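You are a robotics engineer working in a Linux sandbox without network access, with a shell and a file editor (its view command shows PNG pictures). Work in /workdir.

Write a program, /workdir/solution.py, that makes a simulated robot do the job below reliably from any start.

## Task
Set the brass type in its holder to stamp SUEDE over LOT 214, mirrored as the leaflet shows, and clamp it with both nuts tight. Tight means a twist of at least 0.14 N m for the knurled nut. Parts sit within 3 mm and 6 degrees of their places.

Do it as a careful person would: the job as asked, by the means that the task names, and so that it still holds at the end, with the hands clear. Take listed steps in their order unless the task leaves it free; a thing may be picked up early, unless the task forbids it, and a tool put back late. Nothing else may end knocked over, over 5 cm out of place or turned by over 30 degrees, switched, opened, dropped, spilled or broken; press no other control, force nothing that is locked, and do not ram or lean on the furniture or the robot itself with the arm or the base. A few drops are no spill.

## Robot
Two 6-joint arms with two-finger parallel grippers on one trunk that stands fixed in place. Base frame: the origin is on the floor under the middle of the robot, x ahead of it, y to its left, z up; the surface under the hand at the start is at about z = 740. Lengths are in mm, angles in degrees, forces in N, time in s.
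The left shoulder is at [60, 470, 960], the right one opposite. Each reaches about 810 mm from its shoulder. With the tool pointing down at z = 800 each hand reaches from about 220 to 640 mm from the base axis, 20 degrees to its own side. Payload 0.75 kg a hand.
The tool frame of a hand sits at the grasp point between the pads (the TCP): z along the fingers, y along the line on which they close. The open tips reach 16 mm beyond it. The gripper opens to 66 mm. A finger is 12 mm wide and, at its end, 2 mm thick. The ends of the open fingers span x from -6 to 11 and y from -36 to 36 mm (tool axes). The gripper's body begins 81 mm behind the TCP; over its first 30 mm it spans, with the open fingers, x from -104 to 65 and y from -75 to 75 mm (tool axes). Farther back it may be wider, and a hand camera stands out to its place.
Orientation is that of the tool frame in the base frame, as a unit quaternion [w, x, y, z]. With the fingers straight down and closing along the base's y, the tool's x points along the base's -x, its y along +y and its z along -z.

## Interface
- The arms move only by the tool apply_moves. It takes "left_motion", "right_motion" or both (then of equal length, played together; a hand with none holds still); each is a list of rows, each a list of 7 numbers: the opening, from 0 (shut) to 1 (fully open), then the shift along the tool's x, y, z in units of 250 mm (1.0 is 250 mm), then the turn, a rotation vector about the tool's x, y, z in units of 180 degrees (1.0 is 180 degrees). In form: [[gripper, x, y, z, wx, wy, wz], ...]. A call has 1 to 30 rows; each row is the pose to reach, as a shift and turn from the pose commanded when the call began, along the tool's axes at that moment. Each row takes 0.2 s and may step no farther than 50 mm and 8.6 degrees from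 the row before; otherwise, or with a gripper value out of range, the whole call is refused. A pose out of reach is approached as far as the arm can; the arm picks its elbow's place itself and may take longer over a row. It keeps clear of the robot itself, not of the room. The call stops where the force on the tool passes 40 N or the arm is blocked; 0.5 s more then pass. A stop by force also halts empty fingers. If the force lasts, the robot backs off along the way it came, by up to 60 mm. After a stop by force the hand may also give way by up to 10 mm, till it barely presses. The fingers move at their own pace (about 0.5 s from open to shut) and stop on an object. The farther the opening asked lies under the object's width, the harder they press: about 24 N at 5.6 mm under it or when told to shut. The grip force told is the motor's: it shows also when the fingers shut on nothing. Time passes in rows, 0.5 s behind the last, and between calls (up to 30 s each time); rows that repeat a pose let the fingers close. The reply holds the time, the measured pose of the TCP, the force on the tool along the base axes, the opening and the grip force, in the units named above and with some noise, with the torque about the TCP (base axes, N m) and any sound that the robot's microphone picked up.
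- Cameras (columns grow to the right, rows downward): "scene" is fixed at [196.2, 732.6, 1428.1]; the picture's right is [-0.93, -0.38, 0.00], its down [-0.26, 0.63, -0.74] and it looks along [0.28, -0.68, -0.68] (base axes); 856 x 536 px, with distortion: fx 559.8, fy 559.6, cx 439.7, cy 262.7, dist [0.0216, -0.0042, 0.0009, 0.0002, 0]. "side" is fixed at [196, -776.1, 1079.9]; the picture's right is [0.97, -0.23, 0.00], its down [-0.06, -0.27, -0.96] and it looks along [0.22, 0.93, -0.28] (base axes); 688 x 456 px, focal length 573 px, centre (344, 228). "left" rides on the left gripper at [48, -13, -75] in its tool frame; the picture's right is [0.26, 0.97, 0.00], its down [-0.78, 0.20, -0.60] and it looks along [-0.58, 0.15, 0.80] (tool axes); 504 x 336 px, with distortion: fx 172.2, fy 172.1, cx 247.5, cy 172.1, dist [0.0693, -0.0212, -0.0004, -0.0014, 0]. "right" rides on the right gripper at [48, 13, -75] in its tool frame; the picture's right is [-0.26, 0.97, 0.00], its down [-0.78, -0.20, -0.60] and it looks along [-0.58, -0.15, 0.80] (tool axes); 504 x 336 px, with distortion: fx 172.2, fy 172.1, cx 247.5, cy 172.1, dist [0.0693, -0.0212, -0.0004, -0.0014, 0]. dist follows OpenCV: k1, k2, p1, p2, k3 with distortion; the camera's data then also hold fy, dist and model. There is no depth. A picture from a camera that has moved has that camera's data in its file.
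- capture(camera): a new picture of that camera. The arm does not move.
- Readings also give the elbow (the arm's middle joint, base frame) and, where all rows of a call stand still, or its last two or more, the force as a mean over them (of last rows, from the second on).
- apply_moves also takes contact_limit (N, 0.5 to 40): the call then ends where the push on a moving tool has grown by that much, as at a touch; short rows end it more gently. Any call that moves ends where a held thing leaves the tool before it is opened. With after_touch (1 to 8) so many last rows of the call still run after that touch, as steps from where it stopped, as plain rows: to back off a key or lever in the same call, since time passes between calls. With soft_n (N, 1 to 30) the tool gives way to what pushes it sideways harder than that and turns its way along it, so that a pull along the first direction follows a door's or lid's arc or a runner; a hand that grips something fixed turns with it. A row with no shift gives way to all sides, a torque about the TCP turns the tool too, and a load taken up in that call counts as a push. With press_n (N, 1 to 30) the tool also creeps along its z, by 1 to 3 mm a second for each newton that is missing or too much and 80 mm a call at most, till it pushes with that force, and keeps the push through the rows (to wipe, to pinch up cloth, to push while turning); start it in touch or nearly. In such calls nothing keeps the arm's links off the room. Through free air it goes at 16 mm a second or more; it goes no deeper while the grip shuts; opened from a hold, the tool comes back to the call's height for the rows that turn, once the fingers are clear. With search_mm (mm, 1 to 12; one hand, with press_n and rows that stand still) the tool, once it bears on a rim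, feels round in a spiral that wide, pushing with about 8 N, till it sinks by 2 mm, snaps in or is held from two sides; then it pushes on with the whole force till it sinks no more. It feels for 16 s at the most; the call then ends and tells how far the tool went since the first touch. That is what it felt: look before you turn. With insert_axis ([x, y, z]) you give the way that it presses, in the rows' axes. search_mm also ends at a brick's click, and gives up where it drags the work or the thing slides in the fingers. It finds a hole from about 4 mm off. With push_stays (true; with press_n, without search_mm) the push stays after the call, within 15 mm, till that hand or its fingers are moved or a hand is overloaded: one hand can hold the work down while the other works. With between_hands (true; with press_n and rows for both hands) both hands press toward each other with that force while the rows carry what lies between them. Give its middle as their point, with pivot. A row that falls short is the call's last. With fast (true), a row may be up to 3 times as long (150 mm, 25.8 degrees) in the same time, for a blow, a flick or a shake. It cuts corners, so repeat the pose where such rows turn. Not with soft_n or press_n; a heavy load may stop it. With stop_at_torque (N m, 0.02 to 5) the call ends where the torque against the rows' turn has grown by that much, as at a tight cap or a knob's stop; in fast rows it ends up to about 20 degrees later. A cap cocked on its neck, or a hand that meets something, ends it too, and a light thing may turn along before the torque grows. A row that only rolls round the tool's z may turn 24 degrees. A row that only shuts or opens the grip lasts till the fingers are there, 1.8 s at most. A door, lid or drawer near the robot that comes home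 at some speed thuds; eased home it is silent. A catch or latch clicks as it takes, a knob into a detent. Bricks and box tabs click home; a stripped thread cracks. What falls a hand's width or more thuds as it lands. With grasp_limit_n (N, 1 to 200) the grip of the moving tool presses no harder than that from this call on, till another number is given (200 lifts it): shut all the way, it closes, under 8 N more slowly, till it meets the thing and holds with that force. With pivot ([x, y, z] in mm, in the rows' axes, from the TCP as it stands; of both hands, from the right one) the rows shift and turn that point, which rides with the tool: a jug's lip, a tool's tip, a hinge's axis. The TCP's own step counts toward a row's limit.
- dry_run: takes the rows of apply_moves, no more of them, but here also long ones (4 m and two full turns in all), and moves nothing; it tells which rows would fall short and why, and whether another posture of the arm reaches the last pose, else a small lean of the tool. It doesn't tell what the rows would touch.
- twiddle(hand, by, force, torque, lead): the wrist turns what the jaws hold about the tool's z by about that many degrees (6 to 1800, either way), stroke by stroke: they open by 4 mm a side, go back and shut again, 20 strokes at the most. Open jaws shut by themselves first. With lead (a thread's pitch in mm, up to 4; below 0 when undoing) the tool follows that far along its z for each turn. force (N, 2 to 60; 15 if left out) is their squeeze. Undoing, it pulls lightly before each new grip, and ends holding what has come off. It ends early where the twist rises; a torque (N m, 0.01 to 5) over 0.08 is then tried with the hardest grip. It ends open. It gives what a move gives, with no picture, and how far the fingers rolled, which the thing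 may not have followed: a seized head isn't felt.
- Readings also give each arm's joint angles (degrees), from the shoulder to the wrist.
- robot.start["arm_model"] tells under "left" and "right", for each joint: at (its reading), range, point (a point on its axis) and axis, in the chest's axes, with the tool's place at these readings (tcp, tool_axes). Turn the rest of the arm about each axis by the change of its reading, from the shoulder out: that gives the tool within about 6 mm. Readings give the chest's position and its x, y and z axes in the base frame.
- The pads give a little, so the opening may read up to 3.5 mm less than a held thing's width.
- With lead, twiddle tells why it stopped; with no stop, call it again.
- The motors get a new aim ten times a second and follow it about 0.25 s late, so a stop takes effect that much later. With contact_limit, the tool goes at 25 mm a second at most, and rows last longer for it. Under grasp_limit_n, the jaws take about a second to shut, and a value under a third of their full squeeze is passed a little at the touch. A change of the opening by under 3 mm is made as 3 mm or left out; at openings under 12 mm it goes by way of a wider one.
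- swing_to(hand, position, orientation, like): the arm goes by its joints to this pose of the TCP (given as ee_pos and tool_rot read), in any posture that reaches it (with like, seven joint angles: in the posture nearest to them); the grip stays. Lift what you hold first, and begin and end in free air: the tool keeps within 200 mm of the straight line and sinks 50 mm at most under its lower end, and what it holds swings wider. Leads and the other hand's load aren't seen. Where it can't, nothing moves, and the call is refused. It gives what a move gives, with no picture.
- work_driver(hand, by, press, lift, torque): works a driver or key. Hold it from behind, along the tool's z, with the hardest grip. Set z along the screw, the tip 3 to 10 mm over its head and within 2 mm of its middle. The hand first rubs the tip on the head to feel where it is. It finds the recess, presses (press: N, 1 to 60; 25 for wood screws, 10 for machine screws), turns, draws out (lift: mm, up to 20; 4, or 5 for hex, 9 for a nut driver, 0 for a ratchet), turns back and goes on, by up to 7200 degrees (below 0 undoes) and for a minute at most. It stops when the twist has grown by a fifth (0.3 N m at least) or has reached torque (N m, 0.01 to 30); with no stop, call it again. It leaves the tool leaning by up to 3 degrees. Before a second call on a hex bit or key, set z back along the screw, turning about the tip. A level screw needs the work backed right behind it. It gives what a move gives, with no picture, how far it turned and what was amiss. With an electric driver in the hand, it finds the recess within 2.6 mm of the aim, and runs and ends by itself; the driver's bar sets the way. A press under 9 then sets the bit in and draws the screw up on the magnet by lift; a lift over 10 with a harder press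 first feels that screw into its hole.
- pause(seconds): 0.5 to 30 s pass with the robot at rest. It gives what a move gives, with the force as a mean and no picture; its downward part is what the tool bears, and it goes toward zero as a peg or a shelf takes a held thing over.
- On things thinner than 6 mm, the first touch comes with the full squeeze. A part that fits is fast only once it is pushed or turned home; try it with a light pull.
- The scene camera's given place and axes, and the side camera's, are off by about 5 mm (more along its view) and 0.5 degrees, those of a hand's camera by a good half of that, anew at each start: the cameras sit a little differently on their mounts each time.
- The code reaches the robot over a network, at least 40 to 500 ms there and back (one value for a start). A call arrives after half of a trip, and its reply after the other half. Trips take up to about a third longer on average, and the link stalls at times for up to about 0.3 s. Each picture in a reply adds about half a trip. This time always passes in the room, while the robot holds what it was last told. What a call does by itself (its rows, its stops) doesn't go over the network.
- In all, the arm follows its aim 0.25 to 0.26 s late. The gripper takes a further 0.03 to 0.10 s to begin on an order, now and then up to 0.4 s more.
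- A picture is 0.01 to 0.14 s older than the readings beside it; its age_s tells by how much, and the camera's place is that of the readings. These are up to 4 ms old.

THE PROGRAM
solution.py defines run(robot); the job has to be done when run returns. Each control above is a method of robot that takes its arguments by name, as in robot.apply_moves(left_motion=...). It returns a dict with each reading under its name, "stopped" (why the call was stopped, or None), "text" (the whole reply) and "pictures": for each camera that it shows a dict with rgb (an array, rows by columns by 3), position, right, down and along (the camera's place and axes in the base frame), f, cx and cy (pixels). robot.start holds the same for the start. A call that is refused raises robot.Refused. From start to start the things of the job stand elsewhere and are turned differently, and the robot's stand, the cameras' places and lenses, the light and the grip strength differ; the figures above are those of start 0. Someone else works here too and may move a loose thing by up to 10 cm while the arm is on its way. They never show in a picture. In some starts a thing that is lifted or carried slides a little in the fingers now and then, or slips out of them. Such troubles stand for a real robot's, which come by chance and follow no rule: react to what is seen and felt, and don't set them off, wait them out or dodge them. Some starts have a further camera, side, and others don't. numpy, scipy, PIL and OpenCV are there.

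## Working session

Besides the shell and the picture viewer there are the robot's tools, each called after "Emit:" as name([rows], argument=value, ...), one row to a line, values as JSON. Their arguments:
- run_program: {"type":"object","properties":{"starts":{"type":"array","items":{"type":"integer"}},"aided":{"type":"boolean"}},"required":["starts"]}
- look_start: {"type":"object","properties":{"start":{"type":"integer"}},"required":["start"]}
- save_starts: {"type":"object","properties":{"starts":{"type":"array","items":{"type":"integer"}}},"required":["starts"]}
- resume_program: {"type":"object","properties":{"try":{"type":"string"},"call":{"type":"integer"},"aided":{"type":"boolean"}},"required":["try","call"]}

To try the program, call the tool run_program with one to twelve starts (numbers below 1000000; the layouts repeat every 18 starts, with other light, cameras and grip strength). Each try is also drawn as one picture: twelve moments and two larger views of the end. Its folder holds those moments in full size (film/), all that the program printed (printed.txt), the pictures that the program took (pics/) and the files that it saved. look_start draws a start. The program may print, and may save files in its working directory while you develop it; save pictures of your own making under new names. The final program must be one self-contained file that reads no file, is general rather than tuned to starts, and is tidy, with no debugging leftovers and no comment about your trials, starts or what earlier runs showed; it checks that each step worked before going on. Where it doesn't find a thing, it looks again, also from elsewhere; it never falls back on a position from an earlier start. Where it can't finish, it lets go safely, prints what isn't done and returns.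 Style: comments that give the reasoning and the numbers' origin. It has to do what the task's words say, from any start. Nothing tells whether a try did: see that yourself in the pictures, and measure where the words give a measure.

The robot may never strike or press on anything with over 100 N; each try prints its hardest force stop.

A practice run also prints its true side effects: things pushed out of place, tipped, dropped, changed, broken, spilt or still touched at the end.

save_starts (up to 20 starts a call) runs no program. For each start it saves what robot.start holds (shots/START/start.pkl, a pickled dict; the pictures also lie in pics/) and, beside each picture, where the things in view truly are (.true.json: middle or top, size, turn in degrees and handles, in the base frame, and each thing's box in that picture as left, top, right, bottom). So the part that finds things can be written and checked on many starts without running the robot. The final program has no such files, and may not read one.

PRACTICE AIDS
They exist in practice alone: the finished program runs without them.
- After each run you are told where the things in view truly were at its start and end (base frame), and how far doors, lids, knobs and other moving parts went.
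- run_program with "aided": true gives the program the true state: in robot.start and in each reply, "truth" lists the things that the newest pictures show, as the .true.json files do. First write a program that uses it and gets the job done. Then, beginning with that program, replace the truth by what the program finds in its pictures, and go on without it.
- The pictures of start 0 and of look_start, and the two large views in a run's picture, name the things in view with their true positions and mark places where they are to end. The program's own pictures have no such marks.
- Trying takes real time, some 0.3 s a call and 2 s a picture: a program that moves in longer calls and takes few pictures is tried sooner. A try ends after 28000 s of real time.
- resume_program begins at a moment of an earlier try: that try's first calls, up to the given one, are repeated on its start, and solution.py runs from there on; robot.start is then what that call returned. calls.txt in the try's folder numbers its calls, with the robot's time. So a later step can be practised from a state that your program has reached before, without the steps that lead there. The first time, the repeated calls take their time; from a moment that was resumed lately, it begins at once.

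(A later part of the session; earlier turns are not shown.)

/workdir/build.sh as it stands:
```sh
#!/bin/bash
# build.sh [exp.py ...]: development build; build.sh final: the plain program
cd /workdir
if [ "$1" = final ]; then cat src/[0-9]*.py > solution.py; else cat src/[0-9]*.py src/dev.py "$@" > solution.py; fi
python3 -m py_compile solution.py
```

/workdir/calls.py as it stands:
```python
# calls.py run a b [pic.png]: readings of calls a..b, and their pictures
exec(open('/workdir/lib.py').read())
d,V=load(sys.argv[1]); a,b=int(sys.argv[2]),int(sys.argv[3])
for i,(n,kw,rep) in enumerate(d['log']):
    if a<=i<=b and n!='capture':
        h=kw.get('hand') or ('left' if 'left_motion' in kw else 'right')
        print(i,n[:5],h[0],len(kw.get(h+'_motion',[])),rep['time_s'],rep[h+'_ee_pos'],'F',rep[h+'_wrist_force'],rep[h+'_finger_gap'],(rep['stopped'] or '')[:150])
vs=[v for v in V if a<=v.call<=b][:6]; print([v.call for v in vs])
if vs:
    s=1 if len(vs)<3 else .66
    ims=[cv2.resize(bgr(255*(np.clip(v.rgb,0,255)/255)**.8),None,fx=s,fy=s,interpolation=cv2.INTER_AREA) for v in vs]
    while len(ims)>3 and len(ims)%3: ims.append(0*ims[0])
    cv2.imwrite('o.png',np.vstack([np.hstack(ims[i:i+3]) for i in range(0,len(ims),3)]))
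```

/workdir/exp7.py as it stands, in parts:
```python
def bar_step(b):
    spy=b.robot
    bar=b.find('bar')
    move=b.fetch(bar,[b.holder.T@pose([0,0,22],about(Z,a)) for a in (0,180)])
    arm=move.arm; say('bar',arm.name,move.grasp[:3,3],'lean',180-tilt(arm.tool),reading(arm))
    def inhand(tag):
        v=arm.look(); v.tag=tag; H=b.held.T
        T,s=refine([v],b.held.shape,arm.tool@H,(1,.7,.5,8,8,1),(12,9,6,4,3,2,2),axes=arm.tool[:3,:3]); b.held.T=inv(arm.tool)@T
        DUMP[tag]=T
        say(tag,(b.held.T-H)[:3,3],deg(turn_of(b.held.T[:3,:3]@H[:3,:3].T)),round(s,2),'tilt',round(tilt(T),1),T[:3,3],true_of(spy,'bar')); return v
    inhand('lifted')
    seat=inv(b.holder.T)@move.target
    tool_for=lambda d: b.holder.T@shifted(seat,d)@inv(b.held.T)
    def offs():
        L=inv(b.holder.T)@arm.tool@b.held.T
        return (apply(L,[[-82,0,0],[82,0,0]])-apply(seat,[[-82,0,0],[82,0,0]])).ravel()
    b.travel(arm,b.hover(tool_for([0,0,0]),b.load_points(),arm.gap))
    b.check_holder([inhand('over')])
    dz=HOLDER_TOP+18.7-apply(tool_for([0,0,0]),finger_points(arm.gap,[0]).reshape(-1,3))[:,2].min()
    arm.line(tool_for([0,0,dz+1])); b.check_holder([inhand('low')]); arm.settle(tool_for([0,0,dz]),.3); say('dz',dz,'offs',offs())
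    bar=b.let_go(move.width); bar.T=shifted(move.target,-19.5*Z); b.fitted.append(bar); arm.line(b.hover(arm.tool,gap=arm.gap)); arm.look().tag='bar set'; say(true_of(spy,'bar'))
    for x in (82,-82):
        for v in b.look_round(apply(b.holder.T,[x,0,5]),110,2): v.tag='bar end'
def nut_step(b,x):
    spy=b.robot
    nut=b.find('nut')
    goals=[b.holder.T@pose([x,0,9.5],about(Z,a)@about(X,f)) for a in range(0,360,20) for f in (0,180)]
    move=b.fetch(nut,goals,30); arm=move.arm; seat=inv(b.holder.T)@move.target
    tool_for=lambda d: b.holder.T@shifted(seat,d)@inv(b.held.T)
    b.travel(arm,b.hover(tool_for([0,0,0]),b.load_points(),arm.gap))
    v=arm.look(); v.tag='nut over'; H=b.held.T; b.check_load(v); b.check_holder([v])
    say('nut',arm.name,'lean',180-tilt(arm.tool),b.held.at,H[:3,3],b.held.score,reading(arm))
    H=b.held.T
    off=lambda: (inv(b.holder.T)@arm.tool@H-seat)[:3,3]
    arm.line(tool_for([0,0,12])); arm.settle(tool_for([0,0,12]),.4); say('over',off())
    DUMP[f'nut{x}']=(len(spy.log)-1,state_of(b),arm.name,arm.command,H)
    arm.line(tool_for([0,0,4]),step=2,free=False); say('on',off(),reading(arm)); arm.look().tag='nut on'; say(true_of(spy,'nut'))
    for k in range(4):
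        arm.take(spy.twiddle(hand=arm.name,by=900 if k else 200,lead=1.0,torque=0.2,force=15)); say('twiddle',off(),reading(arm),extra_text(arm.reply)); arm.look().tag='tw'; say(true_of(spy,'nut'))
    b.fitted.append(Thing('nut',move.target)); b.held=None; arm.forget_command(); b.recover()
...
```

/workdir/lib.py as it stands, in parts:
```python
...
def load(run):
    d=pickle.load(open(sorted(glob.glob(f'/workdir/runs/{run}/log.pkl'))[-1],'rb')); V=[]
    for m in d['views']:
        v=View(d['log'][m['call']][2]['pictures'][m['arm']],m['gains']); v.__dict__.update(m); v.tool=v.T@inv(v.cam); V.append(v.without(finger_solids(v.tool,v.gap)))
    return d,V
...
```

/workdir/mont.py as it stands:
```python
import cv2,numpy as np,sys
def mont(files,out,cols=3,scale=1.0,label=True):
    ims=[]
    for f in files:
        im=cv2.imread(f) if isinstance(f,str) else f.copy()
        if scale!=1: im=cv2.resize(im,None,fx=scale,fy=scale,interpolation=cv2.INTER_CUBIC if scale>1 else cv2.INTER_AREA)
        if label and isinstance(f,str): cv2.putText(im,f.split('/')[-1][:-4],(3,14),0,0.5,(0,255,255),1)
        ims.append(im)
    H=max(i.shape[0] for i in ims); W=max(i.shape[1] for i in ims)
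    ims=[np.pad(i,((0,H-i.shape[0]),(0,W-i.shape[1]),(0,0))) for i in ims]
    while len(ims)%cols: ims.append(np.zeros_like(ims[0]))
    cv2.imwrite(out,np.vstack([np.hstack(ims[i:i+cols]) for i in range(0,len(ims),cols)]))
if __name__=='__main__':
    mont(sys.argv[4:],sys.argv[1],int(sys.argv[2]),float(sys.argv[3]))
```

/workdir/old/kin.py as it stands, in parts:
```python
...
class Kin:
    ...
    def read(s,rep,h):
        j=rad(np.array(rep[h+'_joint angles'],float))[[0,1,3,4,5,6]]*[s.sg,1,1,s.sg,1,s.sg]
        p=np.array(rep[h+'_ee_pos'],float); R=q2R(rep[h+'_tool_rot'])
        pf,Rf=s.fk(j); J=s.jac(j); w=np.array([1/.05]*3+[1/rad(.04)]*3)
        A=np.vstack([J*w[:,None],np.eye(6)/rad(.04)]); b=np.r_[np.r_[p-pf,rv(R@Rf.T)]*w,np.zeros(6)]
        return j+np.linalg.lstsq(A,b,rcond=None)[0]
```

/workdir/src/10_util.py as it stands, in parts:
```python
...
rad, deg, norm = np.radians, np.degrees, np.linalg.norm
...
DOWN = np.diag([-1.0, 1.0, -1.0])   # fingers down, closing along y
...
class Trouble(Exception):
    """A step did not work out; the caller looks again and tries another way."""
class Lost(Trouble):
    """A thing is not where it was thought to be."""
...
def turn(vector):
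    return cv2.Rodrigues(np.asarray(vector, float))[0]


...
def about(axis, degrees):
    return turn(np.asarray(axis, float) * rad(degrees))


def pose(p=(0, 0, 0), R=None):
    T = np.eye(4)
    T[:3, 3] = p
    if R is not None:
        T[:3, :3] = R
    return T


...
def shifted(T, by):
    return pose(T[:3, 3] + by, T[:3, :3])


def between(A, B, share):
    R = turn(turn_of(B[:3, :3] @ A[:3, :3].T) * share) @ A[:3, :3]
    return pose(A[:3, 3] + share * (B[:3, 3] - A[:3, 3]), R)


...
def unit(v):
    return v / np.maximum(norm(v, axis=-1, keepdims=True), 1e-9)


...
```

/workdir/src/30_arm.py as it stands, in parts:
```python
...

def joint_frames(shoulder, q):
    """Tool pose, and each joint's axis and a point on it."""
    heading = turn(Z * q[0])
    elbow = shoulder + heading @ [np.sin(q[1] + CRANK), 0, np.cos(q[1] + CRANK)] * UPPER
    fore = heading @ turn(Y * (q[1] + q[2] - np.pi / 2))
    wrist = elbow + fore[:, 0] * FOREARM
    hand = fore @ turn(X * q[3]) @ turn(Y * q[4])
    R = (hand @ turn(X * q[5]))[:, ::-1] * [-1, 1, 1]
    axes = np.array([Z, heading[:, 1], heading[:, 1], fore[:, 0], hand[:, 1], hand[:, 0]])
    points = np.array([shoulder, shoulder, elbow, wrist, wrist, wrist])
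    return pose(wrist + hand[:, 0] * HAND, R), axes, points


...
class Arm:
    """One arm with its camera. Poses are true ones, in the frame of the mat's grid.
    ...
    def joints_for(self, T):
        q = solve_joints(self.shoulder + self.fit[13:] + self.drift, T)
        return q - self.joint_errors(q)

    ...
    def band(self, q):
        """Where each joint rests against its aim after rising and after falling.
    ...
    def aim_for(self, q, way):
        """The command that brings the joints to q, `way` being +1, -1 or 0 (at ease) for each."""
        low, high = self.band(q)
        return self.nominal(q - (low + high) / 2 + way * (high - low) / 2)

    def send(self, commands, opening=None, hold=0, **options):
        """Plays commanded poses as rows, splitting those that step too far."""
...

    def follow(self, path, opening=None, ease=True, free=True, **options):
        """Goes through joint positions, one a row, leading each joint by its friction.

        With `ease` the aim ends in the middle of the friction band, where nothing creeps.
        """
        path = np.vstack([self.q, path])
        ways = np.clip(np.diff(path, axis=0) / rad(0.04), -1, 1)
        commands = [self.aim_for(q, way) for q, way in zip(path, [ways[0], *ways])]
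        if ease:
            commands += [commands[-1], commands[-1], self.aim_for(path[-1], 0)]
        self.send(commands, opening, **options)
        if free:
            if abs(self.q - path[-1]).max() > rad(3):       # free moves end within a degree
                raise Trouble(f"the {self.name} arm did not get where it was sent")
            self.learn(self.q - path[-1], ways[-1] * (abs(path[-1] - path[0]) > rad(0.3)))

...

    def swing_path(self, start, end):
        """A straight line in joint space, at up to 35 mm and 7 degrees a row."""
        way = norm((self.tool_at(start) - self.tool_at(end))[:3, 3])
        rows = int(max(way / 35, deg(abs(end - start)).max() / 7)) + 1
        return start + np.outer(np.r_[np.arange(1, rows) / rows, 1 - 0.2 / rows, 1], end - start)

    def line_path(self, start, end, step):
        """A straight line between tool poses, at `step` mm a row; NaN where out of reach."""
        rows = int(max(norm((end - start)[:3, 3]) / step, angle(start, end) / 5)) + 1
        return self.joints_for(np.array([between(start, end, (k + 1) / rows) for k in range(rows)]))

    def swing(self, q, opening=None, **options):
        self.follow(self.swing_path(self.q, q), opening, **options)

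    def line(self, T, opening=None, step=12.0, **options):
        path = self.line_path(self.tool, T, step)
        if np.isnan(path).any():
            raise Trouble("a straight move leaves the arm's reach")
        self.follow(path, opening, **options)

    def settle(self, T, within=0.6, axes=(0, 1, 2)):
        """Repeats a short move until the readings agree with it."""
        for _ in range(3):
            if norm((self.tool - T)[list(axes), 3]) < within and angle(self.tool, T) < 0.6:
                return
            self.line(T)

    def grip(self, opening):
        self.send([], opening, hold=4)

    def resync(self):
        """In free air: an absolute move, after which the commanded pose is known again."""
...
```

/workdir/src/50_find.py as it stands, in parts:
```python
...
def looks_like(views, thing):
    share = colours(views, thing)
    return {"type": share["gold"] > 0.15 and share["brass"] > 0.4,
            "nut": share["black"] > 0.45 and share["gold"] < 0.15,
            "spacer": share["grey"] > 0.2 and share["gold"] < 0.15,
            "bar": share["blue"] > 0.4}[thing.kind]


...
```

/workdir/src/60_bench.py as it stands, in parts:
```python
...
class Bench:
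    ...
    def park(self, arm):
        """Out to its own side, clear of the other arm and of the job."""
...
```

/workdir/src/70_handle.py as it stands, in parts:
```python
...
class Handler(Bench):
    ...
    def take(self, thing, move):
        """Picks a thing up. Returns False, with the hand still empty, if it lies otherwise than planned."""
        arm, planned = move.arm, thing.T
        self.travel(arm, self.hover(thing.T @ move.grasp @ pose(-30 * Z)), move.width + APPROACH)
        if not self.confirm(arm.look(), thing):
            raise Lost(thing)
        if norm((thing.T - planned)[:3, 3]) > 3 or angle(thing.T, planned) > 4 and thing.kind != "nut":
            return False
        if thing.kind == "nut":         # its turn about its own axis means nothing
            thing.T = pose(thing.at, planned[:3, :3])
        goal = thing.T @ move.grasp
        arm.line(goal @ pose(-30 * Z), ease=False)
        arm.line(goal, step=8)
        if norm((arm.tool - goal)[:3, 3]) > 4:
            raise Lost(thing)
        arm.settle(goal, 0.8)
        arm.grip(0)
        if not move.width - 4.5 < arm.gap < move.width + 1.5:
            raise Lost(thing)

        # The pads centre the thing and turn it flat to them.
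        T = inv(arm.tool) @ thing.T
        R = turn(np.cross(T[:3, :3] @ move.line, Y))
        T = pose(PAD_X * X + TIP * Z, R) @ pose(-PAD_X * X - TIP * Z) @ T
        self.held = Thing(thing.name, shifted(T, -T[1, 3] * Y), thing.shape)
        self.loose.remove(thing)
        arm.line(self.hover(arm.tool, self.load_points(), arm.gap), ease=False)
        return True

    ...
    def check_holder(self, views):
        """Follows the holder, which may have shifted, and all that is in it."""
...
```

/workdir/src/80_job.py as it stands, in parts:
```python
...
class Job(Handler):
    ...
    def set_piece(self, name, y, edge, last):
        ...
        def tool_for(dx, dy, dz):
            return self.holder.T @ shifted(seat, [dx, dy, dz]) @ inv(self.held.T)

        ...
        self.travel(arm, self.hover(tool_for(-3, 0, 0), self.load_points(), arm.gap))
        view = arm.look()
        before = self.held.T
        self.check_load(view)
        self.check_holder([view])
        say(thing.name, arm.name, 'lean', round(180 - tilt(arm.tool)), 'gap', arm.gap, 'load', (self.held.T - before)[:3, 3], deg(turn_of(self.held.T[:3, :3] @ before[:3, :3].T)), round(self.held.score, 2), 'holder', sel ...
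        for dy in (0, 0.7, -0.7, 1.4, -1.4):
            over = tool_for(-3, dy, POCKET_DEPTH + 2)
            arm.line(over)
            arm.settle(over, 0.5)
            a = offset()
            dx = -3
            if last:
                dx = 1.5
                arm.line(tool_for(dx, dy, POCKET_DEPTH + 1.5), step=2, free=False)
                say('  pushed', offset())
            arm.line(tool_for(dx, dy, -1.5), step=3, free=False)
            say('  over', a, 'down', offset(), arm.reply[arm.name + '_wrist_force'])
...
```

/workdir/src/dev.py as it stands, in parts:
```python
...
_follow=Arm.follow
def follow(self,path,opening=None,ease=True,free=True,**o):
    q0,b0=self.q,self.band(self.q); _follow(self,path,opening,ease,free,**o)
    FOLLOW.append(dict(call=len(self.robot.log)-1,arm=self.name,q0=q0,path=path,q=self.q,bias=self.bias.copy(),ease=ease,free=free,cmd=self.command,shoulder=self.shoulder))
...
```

View /workdir/o.png

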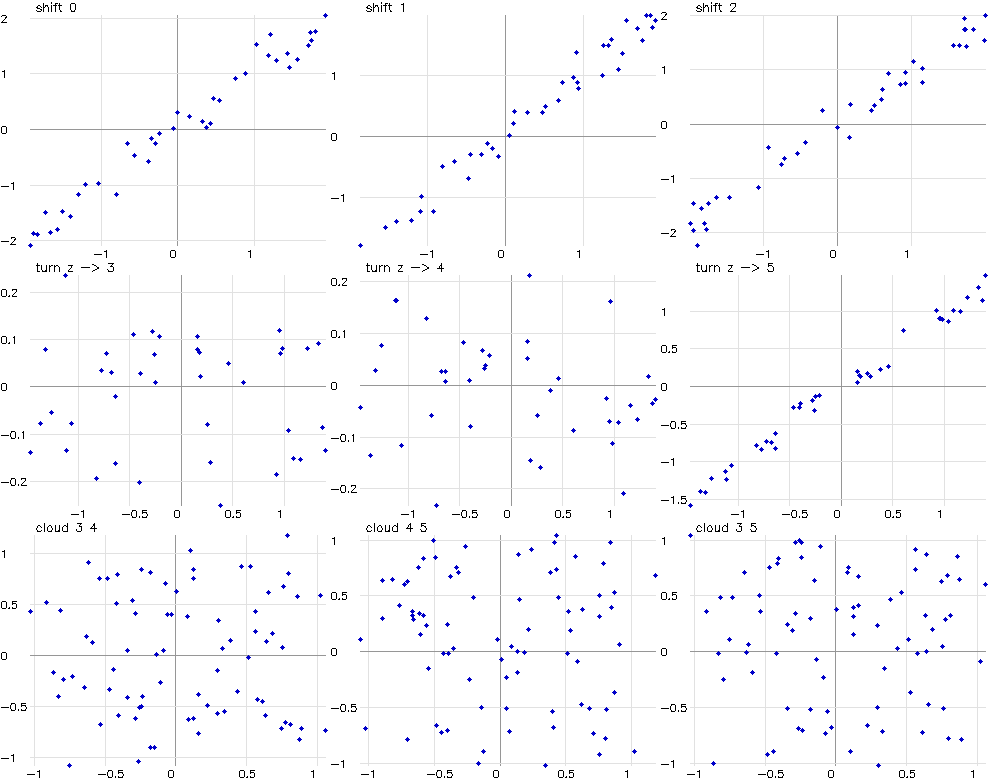

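```bash
cd /workdir
python3 - <<'E'
def sub(f,a,b,c=1):
    s=open(f).read(); assert a in s,(f,a); open(f,'w').write(s.replace(a,b,c))
s=open('/workdir/src/30_arm.py').read()
i=s.index('    def follow('); j=s.index('    def swing_path')
s=s[:i]+'''    def follow(self, path, opening=None, ease=True, learning=0.35, **options):
        """Goes through joint positions, one a row, leading each joint by its friction.

        With `ease` the aim ends in the middle of the friction band, where nothing creeps.
        The band is corrected by a share (`learning`) of the miss; 0 suits moves into contact.
        """
        path = np.vstack([self.q, path])
        ways = np.clip(np.diff(path, axis=0) / rad(0.04), -1, 1)
        commands = [self.aim_for(q, way) for q, way in zip(path, [ways[0], *ways])]
        if ease:
            commands += [commands[-1], commands[-1], self.aim_for(path[-1], 0)]
        self.send(commands, opening, **options)
        miss = self.q - path[-1]
        if learning and abs(miss).max() > rad(3):       # free moves end within a degree
            raise Trouble(f"the {self.name} arm did not get where it was sent")
        way = ways[-1] * (abs(path[-1] - path[-5:][0]) > rad(0.2))
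        self.bias += learning * miss.clip(-rad(1), rad(1)) * abs(way) * np.where([way > 0, way < 0], 1, 0.55)

'''+s[j:]
i=s.index('    def settle('); j=s.index('    def grip(')
s=s[:i]+'''    def approach(self, T, back, step=2.0, **options):
        """Comes to T in a straight line from T shifted by `back`, with every joint moving.

        A joint that stands still is anywhere in its friction band, but one that moves is at the
        band's edge. So the tool also turns by a degree or two about the TCP on its way.
        """
        starts = np.tile(shifted(T, back), (len(TWISTS), 1, 1))
        starts[:, :3, :3] = TWISTS @ T[:3, :3]
        goal = self.joints_for(T)
        runs = deg(goal - self.joints_for(starts))
        least = np.nan_to_num(abs(runs) / [0.25, 0.3, 0.5, 0.5, 0.5, 0.5]).min(1)
        start = starts[np.argmax(least.clip(0, 1))]
        rows = max(int(norm(back) / step), 4)
        path = np.vstack([self.line_path(self.tool, start, 12), [self.joints_for(start)] * 2,
                          self.joints_for(np.array([between(start, T, (k + 1) / rows) for k in range(rows)]))])
        if np.isnan(path).any():
            raise Trouble("a straight move leaves the arm's reach")
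        self.follow(path, **options)

    def settle(self, T, within, back=6 * Z):
        """Repeats a short approach until the TCP is within (mm sideways, mm in height) of T's."""
        for tries in range(9):
            miss = (self.tool - T)[:3, 3]
            if np.hypot(norm(miss[:2]) / within[0], miss[2] / within[1]) < 1 + 0.2 * max(tries - 3, 0):
                return
            self.approach(T, back, learning=0.7 if tries < 2 else 0.4)
        raise Trouble(f"the {self.name} arm does not settle")

'''+s[j:]
s=s.replace('''

def joint_frames''','''# Small turns, the smallest first.
TWISTS = np.array([turn(v) for v in sorted(rad(list(itertools.product(np.arange(-3, 4) * 0.6, repeat=3))), key=norm)])


def joint_frames''',1)
open('/workdir/src/30_arm.py','w').write(s)
sub('/workdir/src/dev.py','''def follow(self,path,opening=None,ease=True,free=True,**o):
    q0,b0=self.q,self.band(self.q); _follow(self,path,opening,ease,free,**o)''','''def follow(self,path,opening=None,ease=True,learning=.35,**o):
    q0,free=self.q,learning>0; _follow(self,path,opening,ease,learning,**o)''')
E
sed -i 's/free=False/learning=0/g' src/*.py exp7.py exp8.py
cat > exp10.py <<'E'
def main(spy):
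    b=Job(spy); out=DUMP['trim']=[]; rng=np.random.default_rng(0)
    for a in b.arms: a.resync()
    arm=b.arms[0]; b.park(b.arms[1])
    for k in range(18):
        p,lean=(([420,250,850],0),([400,50,850],0),([560,50,850],30))[k%3]
        d=unit(np.r_[p[:2]-arm.shoulder[:2],0]); T=pose(p+rng.normal(0,15,3),about(np.cross(d,Z),lean)@about(Z,rng.uniform(-90,90))@DOWN)
        arm.swing(arm.joints_for(shifted(T,30*Z))); arm.approach(T,25*Z,step=6,learning=.6); L=[(arm.tool-T)[:3,3]]
        for n in range(4):
            arm.approach(T,6*Z,learning=.7 if n<2 else .4); L.append((arm.tool-T)[:3,3])
        arm.send([],hold=8); L.append((arm.tool-T)[:3,3]); arm.approach(shifted(T,-4*Z),6*Z); L.append((arm.tool-T)[:3,3]+4*Z)
        out.append((p,np.array(L)))
E
./build.sh explib.py exp10.py; cat > m28.py <<'E'
exec(open('/workdir/lib.py').read())
for f in sorted(glob.glob(f'runs/{sys.argv[1]}*/log.pkl')):
  R=pickle.load(open(f,'rb'))['dump']['trim']
  for p in sorted({tuple(r[0]) for r in R}):
        rs=np.array([r[1] for r in R if tuple(r[0])==p])
        print(p,'xy',np.sqrt((rs[...,:2]**2).sum(-1).mean(0)),'z',np.sqrt((rs[...,2]**2).mean(0)))
E
```

```text
(no output)
```

Emit:
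run_program(starts=[7], aided=true)

```text
start 7: the program ran to its end; ended at 421 s after 147 calls; force stops 0; side effects: none; picture: runs/026_start7/film.png
truly, at the start (base frame, mm): type holder middle [400.0, 200.0, 759.0], turned -1.0 degrees; brass type middle [460.0, -117.0, 763.0], turned 144.0 degrees; brass type middle [578.0, 447.0, 753.0], turned 154.0 degrees; brass type middle [439.0, 108.0, 753.0], turned 5.0 degrees; brass type middle [329.0, 399.0, 753.0], turned 31.0 degrees; brass type middle [515.0, 412.0, 753.0], turned 93.0 degrees; brass type middle [557.0, -18.0, 753.0], turned -129.0 degrees; brass type middle [564.0, 331.0, 753.0], turned -107.0 degrees; brass type middle [492.0, 113.0, 753.0], turned 168.0 degrees; spacer block middle [474.0, 408.0, 760.0], turned -143.0 degrees; brass type middle [524.0, 281.0, 753.0], turned 43.0 degrees; brass type middle [467.0, 63.0, 753.0], turned -77.0 degrees; brass type middle [330.0, -167.0, 753.0], turned -152.0 degrees; clamp bar middle [552.0, 151.0, 758.0], turned -90.0 degrees; knurled nut middle [631.0, 488.0, 744.0], turned 89.0 degrees; knurled nut middle [509.0, -153.0, 744.0], turned 176.0 degrees
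truly, at the end (base frame, mm): type holder middle [400.0, 200.0, 759.0], turned -1.0 degrees; brass type middle [460.0, -117.0, 763.0], turned 144.0 degrees; brass type middle [578.0, 447.0, 753.0], turned 154.0 degrees; brass type middle [439.0, 108.0, 753.0], turned 5.0 degrees; brass type middle [329.0, 399.0, 753.0], turned 31.0 degrees; brass type middle [515.0, 412.0, 753.0], turned 93.0 degrees; brass type middle [557.0, -18.0, 753.0], turned -129.0 degrees; brass type middle [564.0, 331.0, 753.0], turned -107.0 degrees; brass type middle [492.0, 113.0, 753.0], turned 168.0 degrees; spacer block middle [474.0, 408.0, 760.0], turned -143.0 degrees; brass type middle [524.0, 281.0, 753.0], turned 43.0 degrees; brass type middle [467.0, 63.0, 753.0], turned -77.0 degrees; brass type middle [330.0, -167.0, 753.0], turned -152.0 degrees; clamp bar middle [552.0, 151.0, 758.0], turned -90.0 degrees; knurled nut middle [631.0, 488.0, 744.0], turned 89.0 degrees; knurled nut middle [509.0, -153.0, 744.0], turned 176.0 degrees
```

```bash
cd /workdir && python3 m28.py 026
```

```text
(400, 50, 850) xy [1.02 0.93 0.69 0.86 0.59 0.77 0.69] z [0.54 0.94 0.86 0.36 1.06 1.2  0.7 ]
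(420, 250, 850) xy [1.2  1.1  0.65 1.03 1.07 0.94 0.78] z [1.13 0.68 0.6  0.61 0.41 0.49 0.76]
(560, 50, 850) xy [1.1  0.88 0.73 0.79 0.88 0.71 0.78] z [0.86 1.35 0.76 1.45 1.36 1.22 1.11]
```

```bash
cd /workdir && cat > exp10.py <<'E'
def app(self,T,back,rows,need,**o):
    starts = np.tile(shifted(T, back), (len(TWISTS), 1, 1))
    starts[:, :3, :3] = TWISTS @ T[:3, :3]
    goal = self.joints_for(T)
    runs = deg(goal - self.joints_for(starts))
    least = np.nan_to_num(abs(runs) / need/np.array([0.25, 0.3, 0.5, 0.5, 0.5, 0.5])).min(1)
    s=self.joints_for(starts[np.argmax(least.clip(0, 1))])
    self.follow(np.array([s,s,s]+[s+(goal-s)*(k+1)/rows for k in range(rows)]),**o)
def main(spy):
    b=Job(spy); out=DUMP['trim']=[]; rng=np.random.default_rng(0)
    for a in b.arms: a.resync()
    arm=b.arms[0]; b.park(b.arms[1])
    for k in range(24):
        p,lean=(([420,250,850],0),([400,50,850],0),([560,50,850],30))[k%3]
        par=[(1,1,True),(1,1.6,True),(1,1.6,False),(2,1.6,True)][k%4]
        d=unit(np.r_[p[:2]-arm.shoulder[:2],0]); T=pose(p+rng.normal(0,15,3),about(np.cross(d,Z),lean)@about(Z,rng.uniform(-90,90))@DOWN)
        arm.swing(arm.joints_for(shifted(T,10*Z))); L=[]
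        for n in range(6):
            app(arm,T,6*Z,par[0],par[1],ease=par[2],learning=[.8,.5,.33,.3,.3,.3][n]); L.append((arm.tool-T)[:3,3])
        arm.send([],hold=8); L.append((arm.tool-T)[:3,3]-L[-1])
        out.append((par,np.array(L)))
E
./build.sh explib.py exp10.py
```

```text
(no output)
```

Emit:
run_program(starts=[7], aided=true)

```text
start 7: the program ran to its end; ended at 456 s after 195 calls; force stops 0; side effects: none; picture: runs/027_start7/film.png
truly, at the start (base frame, mm): type holder middle [400.0, 200.0, 759.0], turned -1.0 degrees; brass type middle [460.0, -117.0, 763.0], turned 144.0 degrees; brass type middle [578.0, 447.0, 753.0], turned 154.0 degrees; brass type middle [439.0, 108.0, 753.0], turned 5.0 degrees; brass type middle [329.0, 399.0, 753.0], turned 31.0 degrees; brass type middle [515.0, 412.0, 753.0], turned 93.0 degrees; brass type middle [557.0, -18.0, 753.0], turned -129.0 degrees; brass type middle [564.0, 331.0, 753.0], turned -107.0 degrees; brass type middle [492.0, 113.0, 753.0], turned 168.0 degrees; spacer block middle [474.0, 408.0, 760.0], turned -143.0 degrees; brass type middle [524.0, 281.0, 753.0], turned 43.0 degrees; brass type middle [467.0, 63.0, 753.0], turned -77.0 degrees; brass type middle [330.0, -167.0, 753.0], turned -152.0 degrees; clamp bar middle [552.0, 151.0, 758.0], turned -90.0 degrees; knurled nut middle [631.0, 488.0, 744.0], turned 89.0 degrees; knurled nut middle [509.0, -153.0, 744.0], turned 176.0 degrees
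truly, at the end (base frame, mm): type holder middle [400.0, 200.0, 759.0], turned -1.0 degrees; brass type middle [460.0, -117.0, 763.0], turned 144.0 degrees; brass type middle [578.0, 447.0, 753.0], turned 154.0 degrees; brass type middle [439.0, 108.0, 753.0], turned 5.0 degrees; brass type middle [329.0, 399.0, 753.0], turned 31.0 degrees; brass type middle [515.0, 412.0, 753.0], turned 93.0 degrees; brass type middle [557.0, -18.0, 753.0], turned -129.0 degrees; brass type middle [564.0, 331.0, 753.0], turned -107.0 degrees; brass type middle [492.0, 113.0, 753.0], turned 168.0 degrees; spacer block middle [474.0, 408.0, 760.0], turned -143.0 degrees; brass type middle [524.0, 281.0, 753.0], turned 43.0 degrees; brass type middle [467.0, 63.0, 753.0], turned -77.0 degrees; brass type middle [330.0, -167.0, 753.0], turned -152.0 degrees; clamp bar middle [552.0, 151.0, 758.0], turned -90.0 degrees; knurled nut middle [631.0, 488.0, 744.0], turned 89.0 degrees; knurled nut middle [509.0, -153.0, 744.0], turned 176.0 degrees
```

```bash
cd /workdir && python3 m28.py 027
```

```text
(1, 1, True) xy [0.94 1.13 1.62 1.55 1.21 0.77 0.2 ] z [1.03 0.84 0.75 0.76 0.67 0.83 0.44]
(1, 1.6, False) xy [0.8  0.76 1.15 1.   1.05 1.   0.63] z [1.45 0.77 1.7  1.   0.99 1.29 0.28]
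(1, 1.6, True) xy [0.92 0.69 1.5  1.15 0.97 1.27 0.21] z [1.11 0.77 2.69 2.16 1.88 1.85 0.47]
(2, 1.6, True) xy [0.8  0.88 0.73 1.12 0.86 0.66 0.34] z [0.4  0.72 1.31 1.43 0.76 0.61 0.54]
```

```bash
cd /workdir && cat > m31.py <<'E'
exec(open('/workdir/lib.py').read())
d=pickle.load(open(f'runs/027_start7/log.pkl','rb')); F=d['dump']['follow'][1:]
for k in (1,5,6,9):
    fs=F[7*k+1:7*k+7]; print('run',deg(fs[0]['path'][-1]-fs[0]['path'][0]),fs[0]['ease'],deg(fs[0]['q']))
    for f in fs: print('  miss',deg(f['q']-f['path'][-1]),'tcp',(joint_frames(f['shoulder'],f['q'])[0]-joint_frames(f['shoulder'],f['path'][-1])[0])[:3,3],'bias',deg(f['bias'][0]))
E
python3 m31.py
```

```text
run [ 0.53  1.23 -1.09 -1.47  0.96  0.93] True [-51.19  41.02  64.1   -0.1   74.96 -92.39]
  miss [ 0.12  0.1  -0.11 -0.1   0.09  0.23] tcp [ 0.64  0.47 -0.35] bias [-0.03  0.02 -0.04  0.    0.13 -0.02]
  miss [ 0.13 -0.22  0.17 -0.12 -0.07  0.13] tcp [0.42 0.69 1.14] bias [-0.03  0.02 -0.04  0.    0.13  0.05]
  miss [ 0.17 -0.09  0.22 -0.06 -0.19  0.13] tcp [ 0.93  1.06 -0.25] bias [-0.03 -0.01 -0.04  0.    0.13  0.05]
  miss [ 0.11 -0.22  0.32 -0.11  0.01  0.1 ] tcp [-0.25  1.36  0.45] bias [-0.03 -0.01  0.01  0.    0.13  0.05]
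  miss [ 0.02 -0.19  0.4   0.02 -0.31 -0.12] tcp [-0.16  0.58 -0.25] bias [-0.03 -0.06  0.07  0.    0.13  0.05]
  miss [ 0.13 -0.07 -0.11  0.05 -0.07  0.04] tcp [1.65 0.17 1.24] bias [-0.03 -0.06  0.05  0.    0.11  0.05]
run [ 0.47  0.98 -0.98 -2.41  0.94  2.95] True [-38.56  46.52  64.76  -1.2   38.54 -64.29]
  miss [-0.06 -0.2   0.12  0.03 -0.19 -0.06] tcp [-0.09 -0.73  1.73] bias [ 0.06 -0.25 -0.01 -0.02  0.13  0.23]
  miss [ 0.01  0.2  -0.28  0.05  0.01 -0.19] tcp [ 0.83 -0.45 -0.39] bias [ 0.06 -0.25 -0.01 -0.02  0.13  0.23]
  miss [ 0.06  0.5  -0.56 -0.08  0.05  0.03] tcp [ 1.5  -0.63 -1.98] bias [ 0.06 -0.25 -0.11 -0.02  0.13  0.23]
  miss [-0.11  0.12  0.19  0.04 -0.23 -0.4 ] tcp [-1.05 -0.56 -2.19] bias [ 0.06 -0.21 -0.08 -0.02  0.13  0.23]
  miss [-0.13  0.2  -0.32  0.13  0.19 -0.16] tcp [-0.29 -1.24 -0.49] bias [ 0.06 -0.21 -0.08 -0.02  0.19  0.18]
  miss [ 0.13  0.07  0.24 -0.08 -0.27  0.01] tcp [ 0.41  1.35 -1.88] bias [ 0.06 -0.19 -0.04 -0.02  0.19  0.18]
run [ 0.42  1.46 -1.15 -1.12  1.23  1.05] False [ -30.31   25.7    98.2     0.23   56.12 -117.02]
  miss [ 0.03  0.14  0.08  0.23 -0.21 -0.13] tcp [ 0.35  0.8  -1.45] bias [ 0.08 -0.05 -0.16 -0.02  0.01  0.2 ]
  miss [-0.19  0.06  0.06  0.24 -0.02 -0.43] tcp [-0.76 -0.39 -0.75] bias [ 0.08 -0.05 -0.16  0.05 -0.    0.2 ]
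  miss [-0.02 -0.21  0.26  0.04 -0.21 -0.23] tcp [-0.45  0.19  0.44] bias [ 0.08 -0.05 -0.16  0.06 -0.    0.12]
  miss [ 0.03 -0.34  0.39 -0.11 -0.31  0.16] tcp [-0.65  0.3   0.85] bias [ 0.08 -0.15 -0.09  0.06 -0.09  0.17]
  miss [ 0.06 -0.28  0.4  -0.05 -0.34  0.15] tcp [-0.54  0.68  0.35] bias [ 0.08 -0.24 -0.03  0.06 -0.2   0.17]
  miss [ 0.02  0.16 -0.19  0.    0.17  0.07] tcp [ 0.36 -0.01 -0.34] bias [ 0.08 -0.19 -0.06  0.06 -0.15  0.17]
run [ 0.47  1.42 -0.98 -1.16  1.05  1.09] True [-32.36  20.37 101.81   0.09  58.05  -6.73]
  miss [0.01 0.02 0.16 0.09 0.05 0.04] tcp [-0.88  0.93 -0.85] bias [ 0.11  0.01 -0.2   0.03  0.03  0.16]
  miss [-0.02 -0.13  0.05 -0.    0.11  0.05] tcp [-0.48  0.14  0.73] bias [ 0.11  0.01 -0.2   0.03  0.03  0.16]
  miss [ 0.05 -0.03  0.08 -0.02 -0.02  0.14] tcp [-0.18  0.45 -0.15] bias [ 0.11  0.01 -0.2   0.03  0.03  0.16]
  miss [-0.08 -0.18  0.14  0.02  0.07 -0.03] tcp [-1.    0.03  0.64] bias [ 0.11  0.01 -0.2   0.03  0.03  0.16]
  miss [ 0.07 -0.07  0.05 -0.2   0.09  0.25] tcp [-0.49  0.25  0.24] bias [ 0.11  0.01 -0.2   0.03  0.03  0.16]
  miss [-0.04 -0.14  0.2  -0.01 -0.01  0.05] tcp [-0.98  0.24  0.15] bias [ 0.11  0.01 -0.2   0.03  0.03  0.18]
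```

```bash
cd /workdir && cat > ed.py <<'E'
def sub(f,a,b,c=1):
    f='/workdir/'+f; s=open(f).read(); assert a in s,(f,a); open(f,'w').write(s.replace(a,b,c))
def cut(f,a,b,new):
    """replace from marker a up to (not including) marker b (None = end)"""
    f='/workdir/'+f; s=open(f).read(); i=s.index(a); j=len(s) if b is None else s.index(b,i); open(f,'w').write(s[:i]+new+s[j:])
E
python3 - <<'E'
from ed import *
sub('src/30_arm.py','''        way = ways[-1] * (abs(path[-1] - path[-5:][0]) > rad(0.2))
''','''        last_run = (np.diff(path, axis=0)[::-1] * np.cumprod(ways[::-1] * ways[-1] > 0, axis=0)).sum(0)
        way = ways[-1] * (abs(last_run) > rad(0.25))
''')
cut('src/30_arm.py','    def approach(','    def grip(','''    def approach(self, T, back, rows=2, **options):
        """Comes to T in a straight line from T shifted by `back`, with every joint moving.

        A joint that stands still is anywhere in its friction band, but one that moves is at the
        band's edge. So the tool also turns by a degree or two about the TCP on its way.
        """
        starts = np.tile(shifted(T, back), (len(TWISTS), 1, 1))
        starts[:, :3, :3] = TWISTS @ T[:3, :3]
        runs = deg(self.joints_for(T) - self.joints_for(starts))
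        start = starts[np.argmax(np.nan_to_num(abs(runs) / [0.4, 0.5, 0.8, 0.8, 0.8, 0.8]).min(1).clip(0, 1))]
        shares = np.r_[0, np.linspace(0, 1, rows + 1)]
        self.follow(np.vstack([self.line_path(self.tool, start, 12),
                               self.joints_for(np.array([between(start, T, s) for s in shares]))]), **options)

    def settle(self, T, sideways, height, back=6 * Z):
        """Repeats a short approach, which scatters by about 0.6 mm, until the TCP is close to T's."""
        for tries in range(12):
            miss = (self.tool - T)[:3, 3]
            allowance = 1 + 0.15 * max(tries - 4, 0)
            if norm(miss[:2]) < sideways * allowance and abs(miss[2]) < height * allowance:
                return
            self.approach(T, back, learning=max(0.7 / (1 + tries), 0.25))
        raise Trouble(f"the {self.name} arm does not settle")

''')
sub('src/30_arm.py','''        path = self.line_path(self.tool, T, step)
        if np.isnan(path).any():
            raise Trouble("a straight move leaves the arm's reach")
        self.follow(path, opening, **options)''','''        self.follow(self.line_path(self.tool, T, step), opening, **options)''')
sub('src/30_arm.py','''        path = np.vstack([self.q, path])
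''','''        path = np.vstack([self.q, path])
        if np.isnan(path).any():
            raise Trouble("a straight move leaves the arm's reach")
''')
cut('src/70_handle.py','        arm.line(goal @ pose(-30 * Z), ease=False)','        arm.grip(0)','''        arm.approach(goal @ pose(-Z), -30 * goal[:3, 2], 5)
        if norm((arm.tool - goal)[:3, 3]) > 6:
            raise Lost(thing)
        arm.settle(goal, 1.3, 0.7 if thing.name == "bar" else 1.2, -6 * goal[:3, 2])
''')
sub('src/50_find.py','"bar": share["blue"] > 0.4}','"bar": max(share["blue"], share["mat"]) > 0.6}')
sub('src/80_job.py','''            arm.line(over)
            arm.settle(over, 0.5)''','''            arm.approach(over, 8 * Z)
            arm.settle(over, 0.6, 1.2)''')
for f in ('exp7.py','exp8.py'):
    sub(f,"arm.line(tool_for([0,0,dz+1])); b.check_holder([inhand('low')]); arm.settle(tool_for([0,0,dz]),.3)","arm.approach(tool_for([0,0,dz+2]),6*Z); b.check_holder([inhand('low')]); arm.settle(tool_for([0,0,dz]),.4,.7)")
    sub(f,"arm.line(tool_for([0,0,12])); arm.settle(tool_for([0,0,12]),.4)","arm.approach(tool_for([0,0,12]),6*Z); arm.settle(tool_for([0,0,11]),.4,.8)")
E
./build.sh explib.py exp7.py
```

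```text
(no output)
```

Emit:
run_program(starts=[0,7], aided=true)

```text
start 0: the program ran to its end; ended at 352 s after 138 calls; force stops 0; side effects: none; picture: runs/028_start0/film.png
truly, at the start (base frame, mm): type holder middle [375.0, 50.0, 759.0], turned -8.0 degrees; brass type middle [342.0, -41.0, 753.0], turned 138.0 degrees; brass type middle [538.0, 245.0, 753.0], turned 177.0 degrees; brass type middle [587.0, -142.0, 753.0], turned -11.0 degrees; brass type middle [541.0, 339.0, 753.0], turned -7.0 degrees; brass type middle [281.0, 394.0, 753.0], turned -89.0 degrees; brass type middle [315.0, -152.0, 753.0], turned -3.0 degrees; brass type middle [329.0, 293.0, 753.0], turned 4.0 degrees; brass type middle [521.0, -95.0, 753.0], turned -120.0 degrees; spacer block middle [484.0, 307.0, 750.0], turned -131.0 degrees; brass type middle [308.0, 201.0, 753.0], turned -166.0 degrees; brass type middle [512.0, -155.0, 753.0], turned 16.0 degrees; brass type middle [363.0, 155.0, 753.0], turned 41.0 degrees; clamp bar middle [535.0, 70.0, 758.0], turned -90.0 degrees; knurled nut middle [467.0, 413.0, 751.0], turned -118.0 degrees; knurled nut middle [388.0, -304.0, 744.0], turned 95.0 degrees
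truly, at the end (base frame, mm): type holder middle [375.0, 50.0, 759.0], turned -8.0 degrees; brass type middle [342.0, -41.0, 753.0], turned 138.0 degrees; brass type middle [538.0, 245.0, 753.0], turned 177.0 degrees; brass type middle [587.0, -142.0, 753.0], turned -11.0 degrees; brass type middle [541.0, 339.0, 753.0], turned -7.0 degrees; brass type middle [281.0, 394.0, 753.0], turned -89.0 degrees; brass type middle [315.0, -152.0, 753.0], turned -3.0 degrees; brass type middle [329.0, 293.0, 753.0], turned 4.0 degrees; brass type middle [521.0, -95.0, 753.0], turned -120.0 degrees; spacer block middle [484.0, 307.0, 750.0], turned -131.0 degrees; brass type middle [308.0, 201.0, 753.0], turned -166.0 degrees; brass type middle [512.0, -155.0, 753.0], turned 16.0 degrees; brass type middle [363.0, 155.0, 753.0], turned 41.0 degrees; clamp bar middle [547.0, 70.0, 758.0], turned -90.0 degrees; knurled nut middle [467.0, 413.0, 751.0], turned -118.0 degrees; knurled nut middle [388.0, -304.0, 744.0], turned 95.0 degrees
EXC Trouble('no bar was found')

start 7: the program ran to its end; ended at 396 s after 168 calls; force stops 0; side effects: none; picture: runs/028_start7/film.png
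truly, at the start (base frame, mm): type holder middle [400.0, 200.0, 759.0], turned -1.0 degrees; brass type middle [460.0, -117.0, 763.0], turned 144.0 degrees; brass type middle [578.0, 447.0, 753.0], turned 154.0 degrees; brass type middle [439.0, 108.0, 753.0], turned 5.0 degrees; brass type middle [329.0, 399.0, 753.0], turned 31.0 degrees; brass type middle [515.0, 412.0, 753.0], turned 93.0 degrees; brass type middle [557.0, -18.0, 753.0], turned -129.0 degrees; brass type middle [564.0, 331.0, 753.0], turned -107.0 degrees; brass type middle [492.0, 113.0, 753.0], turned 168.0 degrees; spacer block middle [474.0, 408.0, 760.0], turned -143.0 degrees; brass type middle [524.0, 281.0, 753.0], turned 43.0 degrees; brass type middle [467.0, 63.0, 753.0], turned -77.0 degrees; brass type middle [330.0, -167.0, 753.0], turned -152.0 degrees; clamp bar middle [552.0, 151.0, 758.0], turned -90.0 degrees; knurled nut middle [631.0, 488.0, 744.0], turned 89.0 degrees; knurled nut middle [509.0, -153.0, 744.0], turned 176.0 degrees
truly, at the end (base frame, mm): type holder middle [400.0, 200.0, 759.0], turned -1.0 degrees; brass type middle [460.0, -117.0, 763.0], turned 144.0 degrees; brass type middle [578.0, 447.0, 753.0], turned 154.0 degrees; brass type middle [439.0, 108.0, 753.0], turned 5.0 degrees; brass type middle [329.0, 399.0, 753.0], turned 31.0 degrees; brass type middle [515.0, 412.0, 753.0], turned 93.0 degrees; brass type middle [557.0, -18.0, 753.0], turned -129.0 degrees; brass type middle [564.0, 331.0, 753.0], turned -107.0 degrees; brass type middle [492.0, 113.0, 753.0], turned 168.0 degrees; spacer block middle [474.0, 408.0, 760.0], turned -143.0 degrees; brass type middle [524.0, 281.0, 753.0], turned 43.0 degrees; brass type middle [467.0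, 63.0, 753.0], turned -77.0 degrees; brass type middle [330.0, -167.0, 753.0], turned -152.0 degrees; clamp bar middle [569.0, 151.0, 758.0], turned -88.0 degrees; knurled nut middle [631.0, 488.0, 744.0], turned 89.0 degrees; knurled nut middle [509.0, -153.0, 744.0], turned 176.0 degrees
EXC Trouble('no bar was found')
```

```bash
cd /workdir && for s in 0 7; do tail -n +3 runs/028_start$s/say.txt | cut -c1-520; done
```

```text
[65 162s] TROUBLE the bar is not where it was expected
[130 341s] TROUBLE no bar was found
[132 344s] TROUBLE no bar was found
[134 346s] TROUBLE no bar was found
[136 349s] TROUBLE no bar was found
[138 352s] TROUBLE no bar was found
[138 352s] Traceback (most recent call last):
  File "solution.py", line 1829, in run
    try: main(spy)
         ~~~~^^^^^
  File "solution.py", line 1908, in main
    b.insist(bar_step,b)
    ~~~~~~~~^^^^^^^^^^^^
  File "solution.py", line 1708, in insist
    return step(*details)
  File "solution.py", line 1868, in bar_step
    bar=b.find('bar')
  File "solution.py", line 1738, in find
    raise Trouble(f"no {name} was found")
<run_path>.Trouble: no bar was found

[97 225s] TROUBLE the bar is not where it was expected
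[160 386s] TROUBLE no bar was found
[162 389s] TROUBLE no bar was found
[164 391s] TROUBLE no bar was found
[166 393s] TROUBLE no bar was found
[168 396s] TROUBLE no bar was found
[168 396s] Traceback (most recent call last):
  File "solution.py", line 1829, in run
    try: main(spy)
         ~~~~^^^^^
  File "solution.py", line 1908, in main
    b.insist(bar_step,b)
    ~~~~~~~~^^^^^^^^^^^^
  File "solution.py", line 1708, in insist
    return step(*details)
  File "solution.py", line 1868, in bar_step
    bar=b.find('bar')
  File "solution.py", line 1738, in find
    raise Trouble(f"no {name} was found")
<run_path>.Trouble: no bar was found
```

```bash
cd /workdir && python3 calls.py 028_start7 92 98; python3 calls.py 028_start0 60 66; python3 - <<'E'
exec(open('/workdir/lib.py').read())
for r,a in (('028_start0',60),('028_start7',92)):
    d,V=load(r)
    for i in range(a,a+7):
        rep=d['log'][i][2]; t=rep['truth']; t=t['things'] if isinstance(t,dict) else t
        print(i,d['log'][i][0],[(x['centre'],x['yaw'],x['tilt']) for x in t if 'bar' in x['name']],end=' | ')
    print()
E
```

```text
92 apply l 10 215.5 [547.0, 151.0, 813.5] F [17.6, -12.7, 0.0] 33.0 
94 apply l 12 218.7 [550.6, 153.2, 779.4] F [-11.8, 8.6, -0.9] 33.0 
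95 apply l 9 221.2 [549.7, 152.2, 776.4] F [12.4, -9.8, -1.4] 33.0 
96 apply l 9 223.6 [550.4, 153.5, 776.3] F [6.9, -4.9, -1.7] 33.0 
97 apply l 4 225.2 [550.3, 152.3, 777.8] F [11.7, -8.5, 0.7] 0.0 
98 apply l 4 227.3 [549.8, 152.6, 777.6] F [-10.0, 7.6, -0.9] 24.9 
[93]
60 apply r 22 148.5 [290.8, -440.9, 930.4] F [10.9, 1.9, 1.4] 65.9 
61 apply l 21 153.4 [528.3, 76.2, 812.9] F [5.0, -4.8, -2.1] 32.9 
63 apply l 12 157.1 [533.2, 74.4, 775.3] F [18.3, -15.2, -3.4] 32.9 
64 apply l 9 159.6 [533.3, 75.4, 777.2] F [18.3, -13.1, -2.4] 32.9 
65 apply l 4 161.5 [533.1, 75.2, 777.3] F [0.2, 0.9, -2.9] 0.0 
66 apply l 4 163.2 [533.1, 75.4, 777.4] F [14.2, -12.4, -2.0] 25.2 
[62]
60 apply_moves [([535.0, 70.0, 758.0], -90.0, 0)] | 61 apply_moves [([535.0, 70.0, 758.0], -90.0, 0)] | 62 capture [([535.0, 70.0, 758.0], -90.0, 0)] | 63 apply_moves [([535.0, 70.0, 758.0], -90.0, 0)] | 64 apply_moves [([535.0, 70.0, 758.0], -90.0, 0)] | 65 apply_moves [([547.0, 70.0, 758.0], -90.0, 0)] | 66 apply_moves [([547.0, 70.0, 758.0], -90.0, 0)] | 
92 apply_moves [([552.0, 151.0, 758.0], -90.0, 0)] | 93 capture [([552.0, 151.0, 758.0], -90.0, 0)] | 94 apply_moves [([552.0, 151.0, 758.0], -90.0, 0)] | 95 apply_moves [([552.0, 151.0, 758.0], -90.0, 0)] | 96 apply_moves [([552.0, 151.0, 758.0], -90.0, 0)] | 97 apply_moves [([565.0, 151.0, 758.0], -91.0, 0)] | 98 apply_moves [([569.0, 151.0, 758.0], -88.0, 0)] | 
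```

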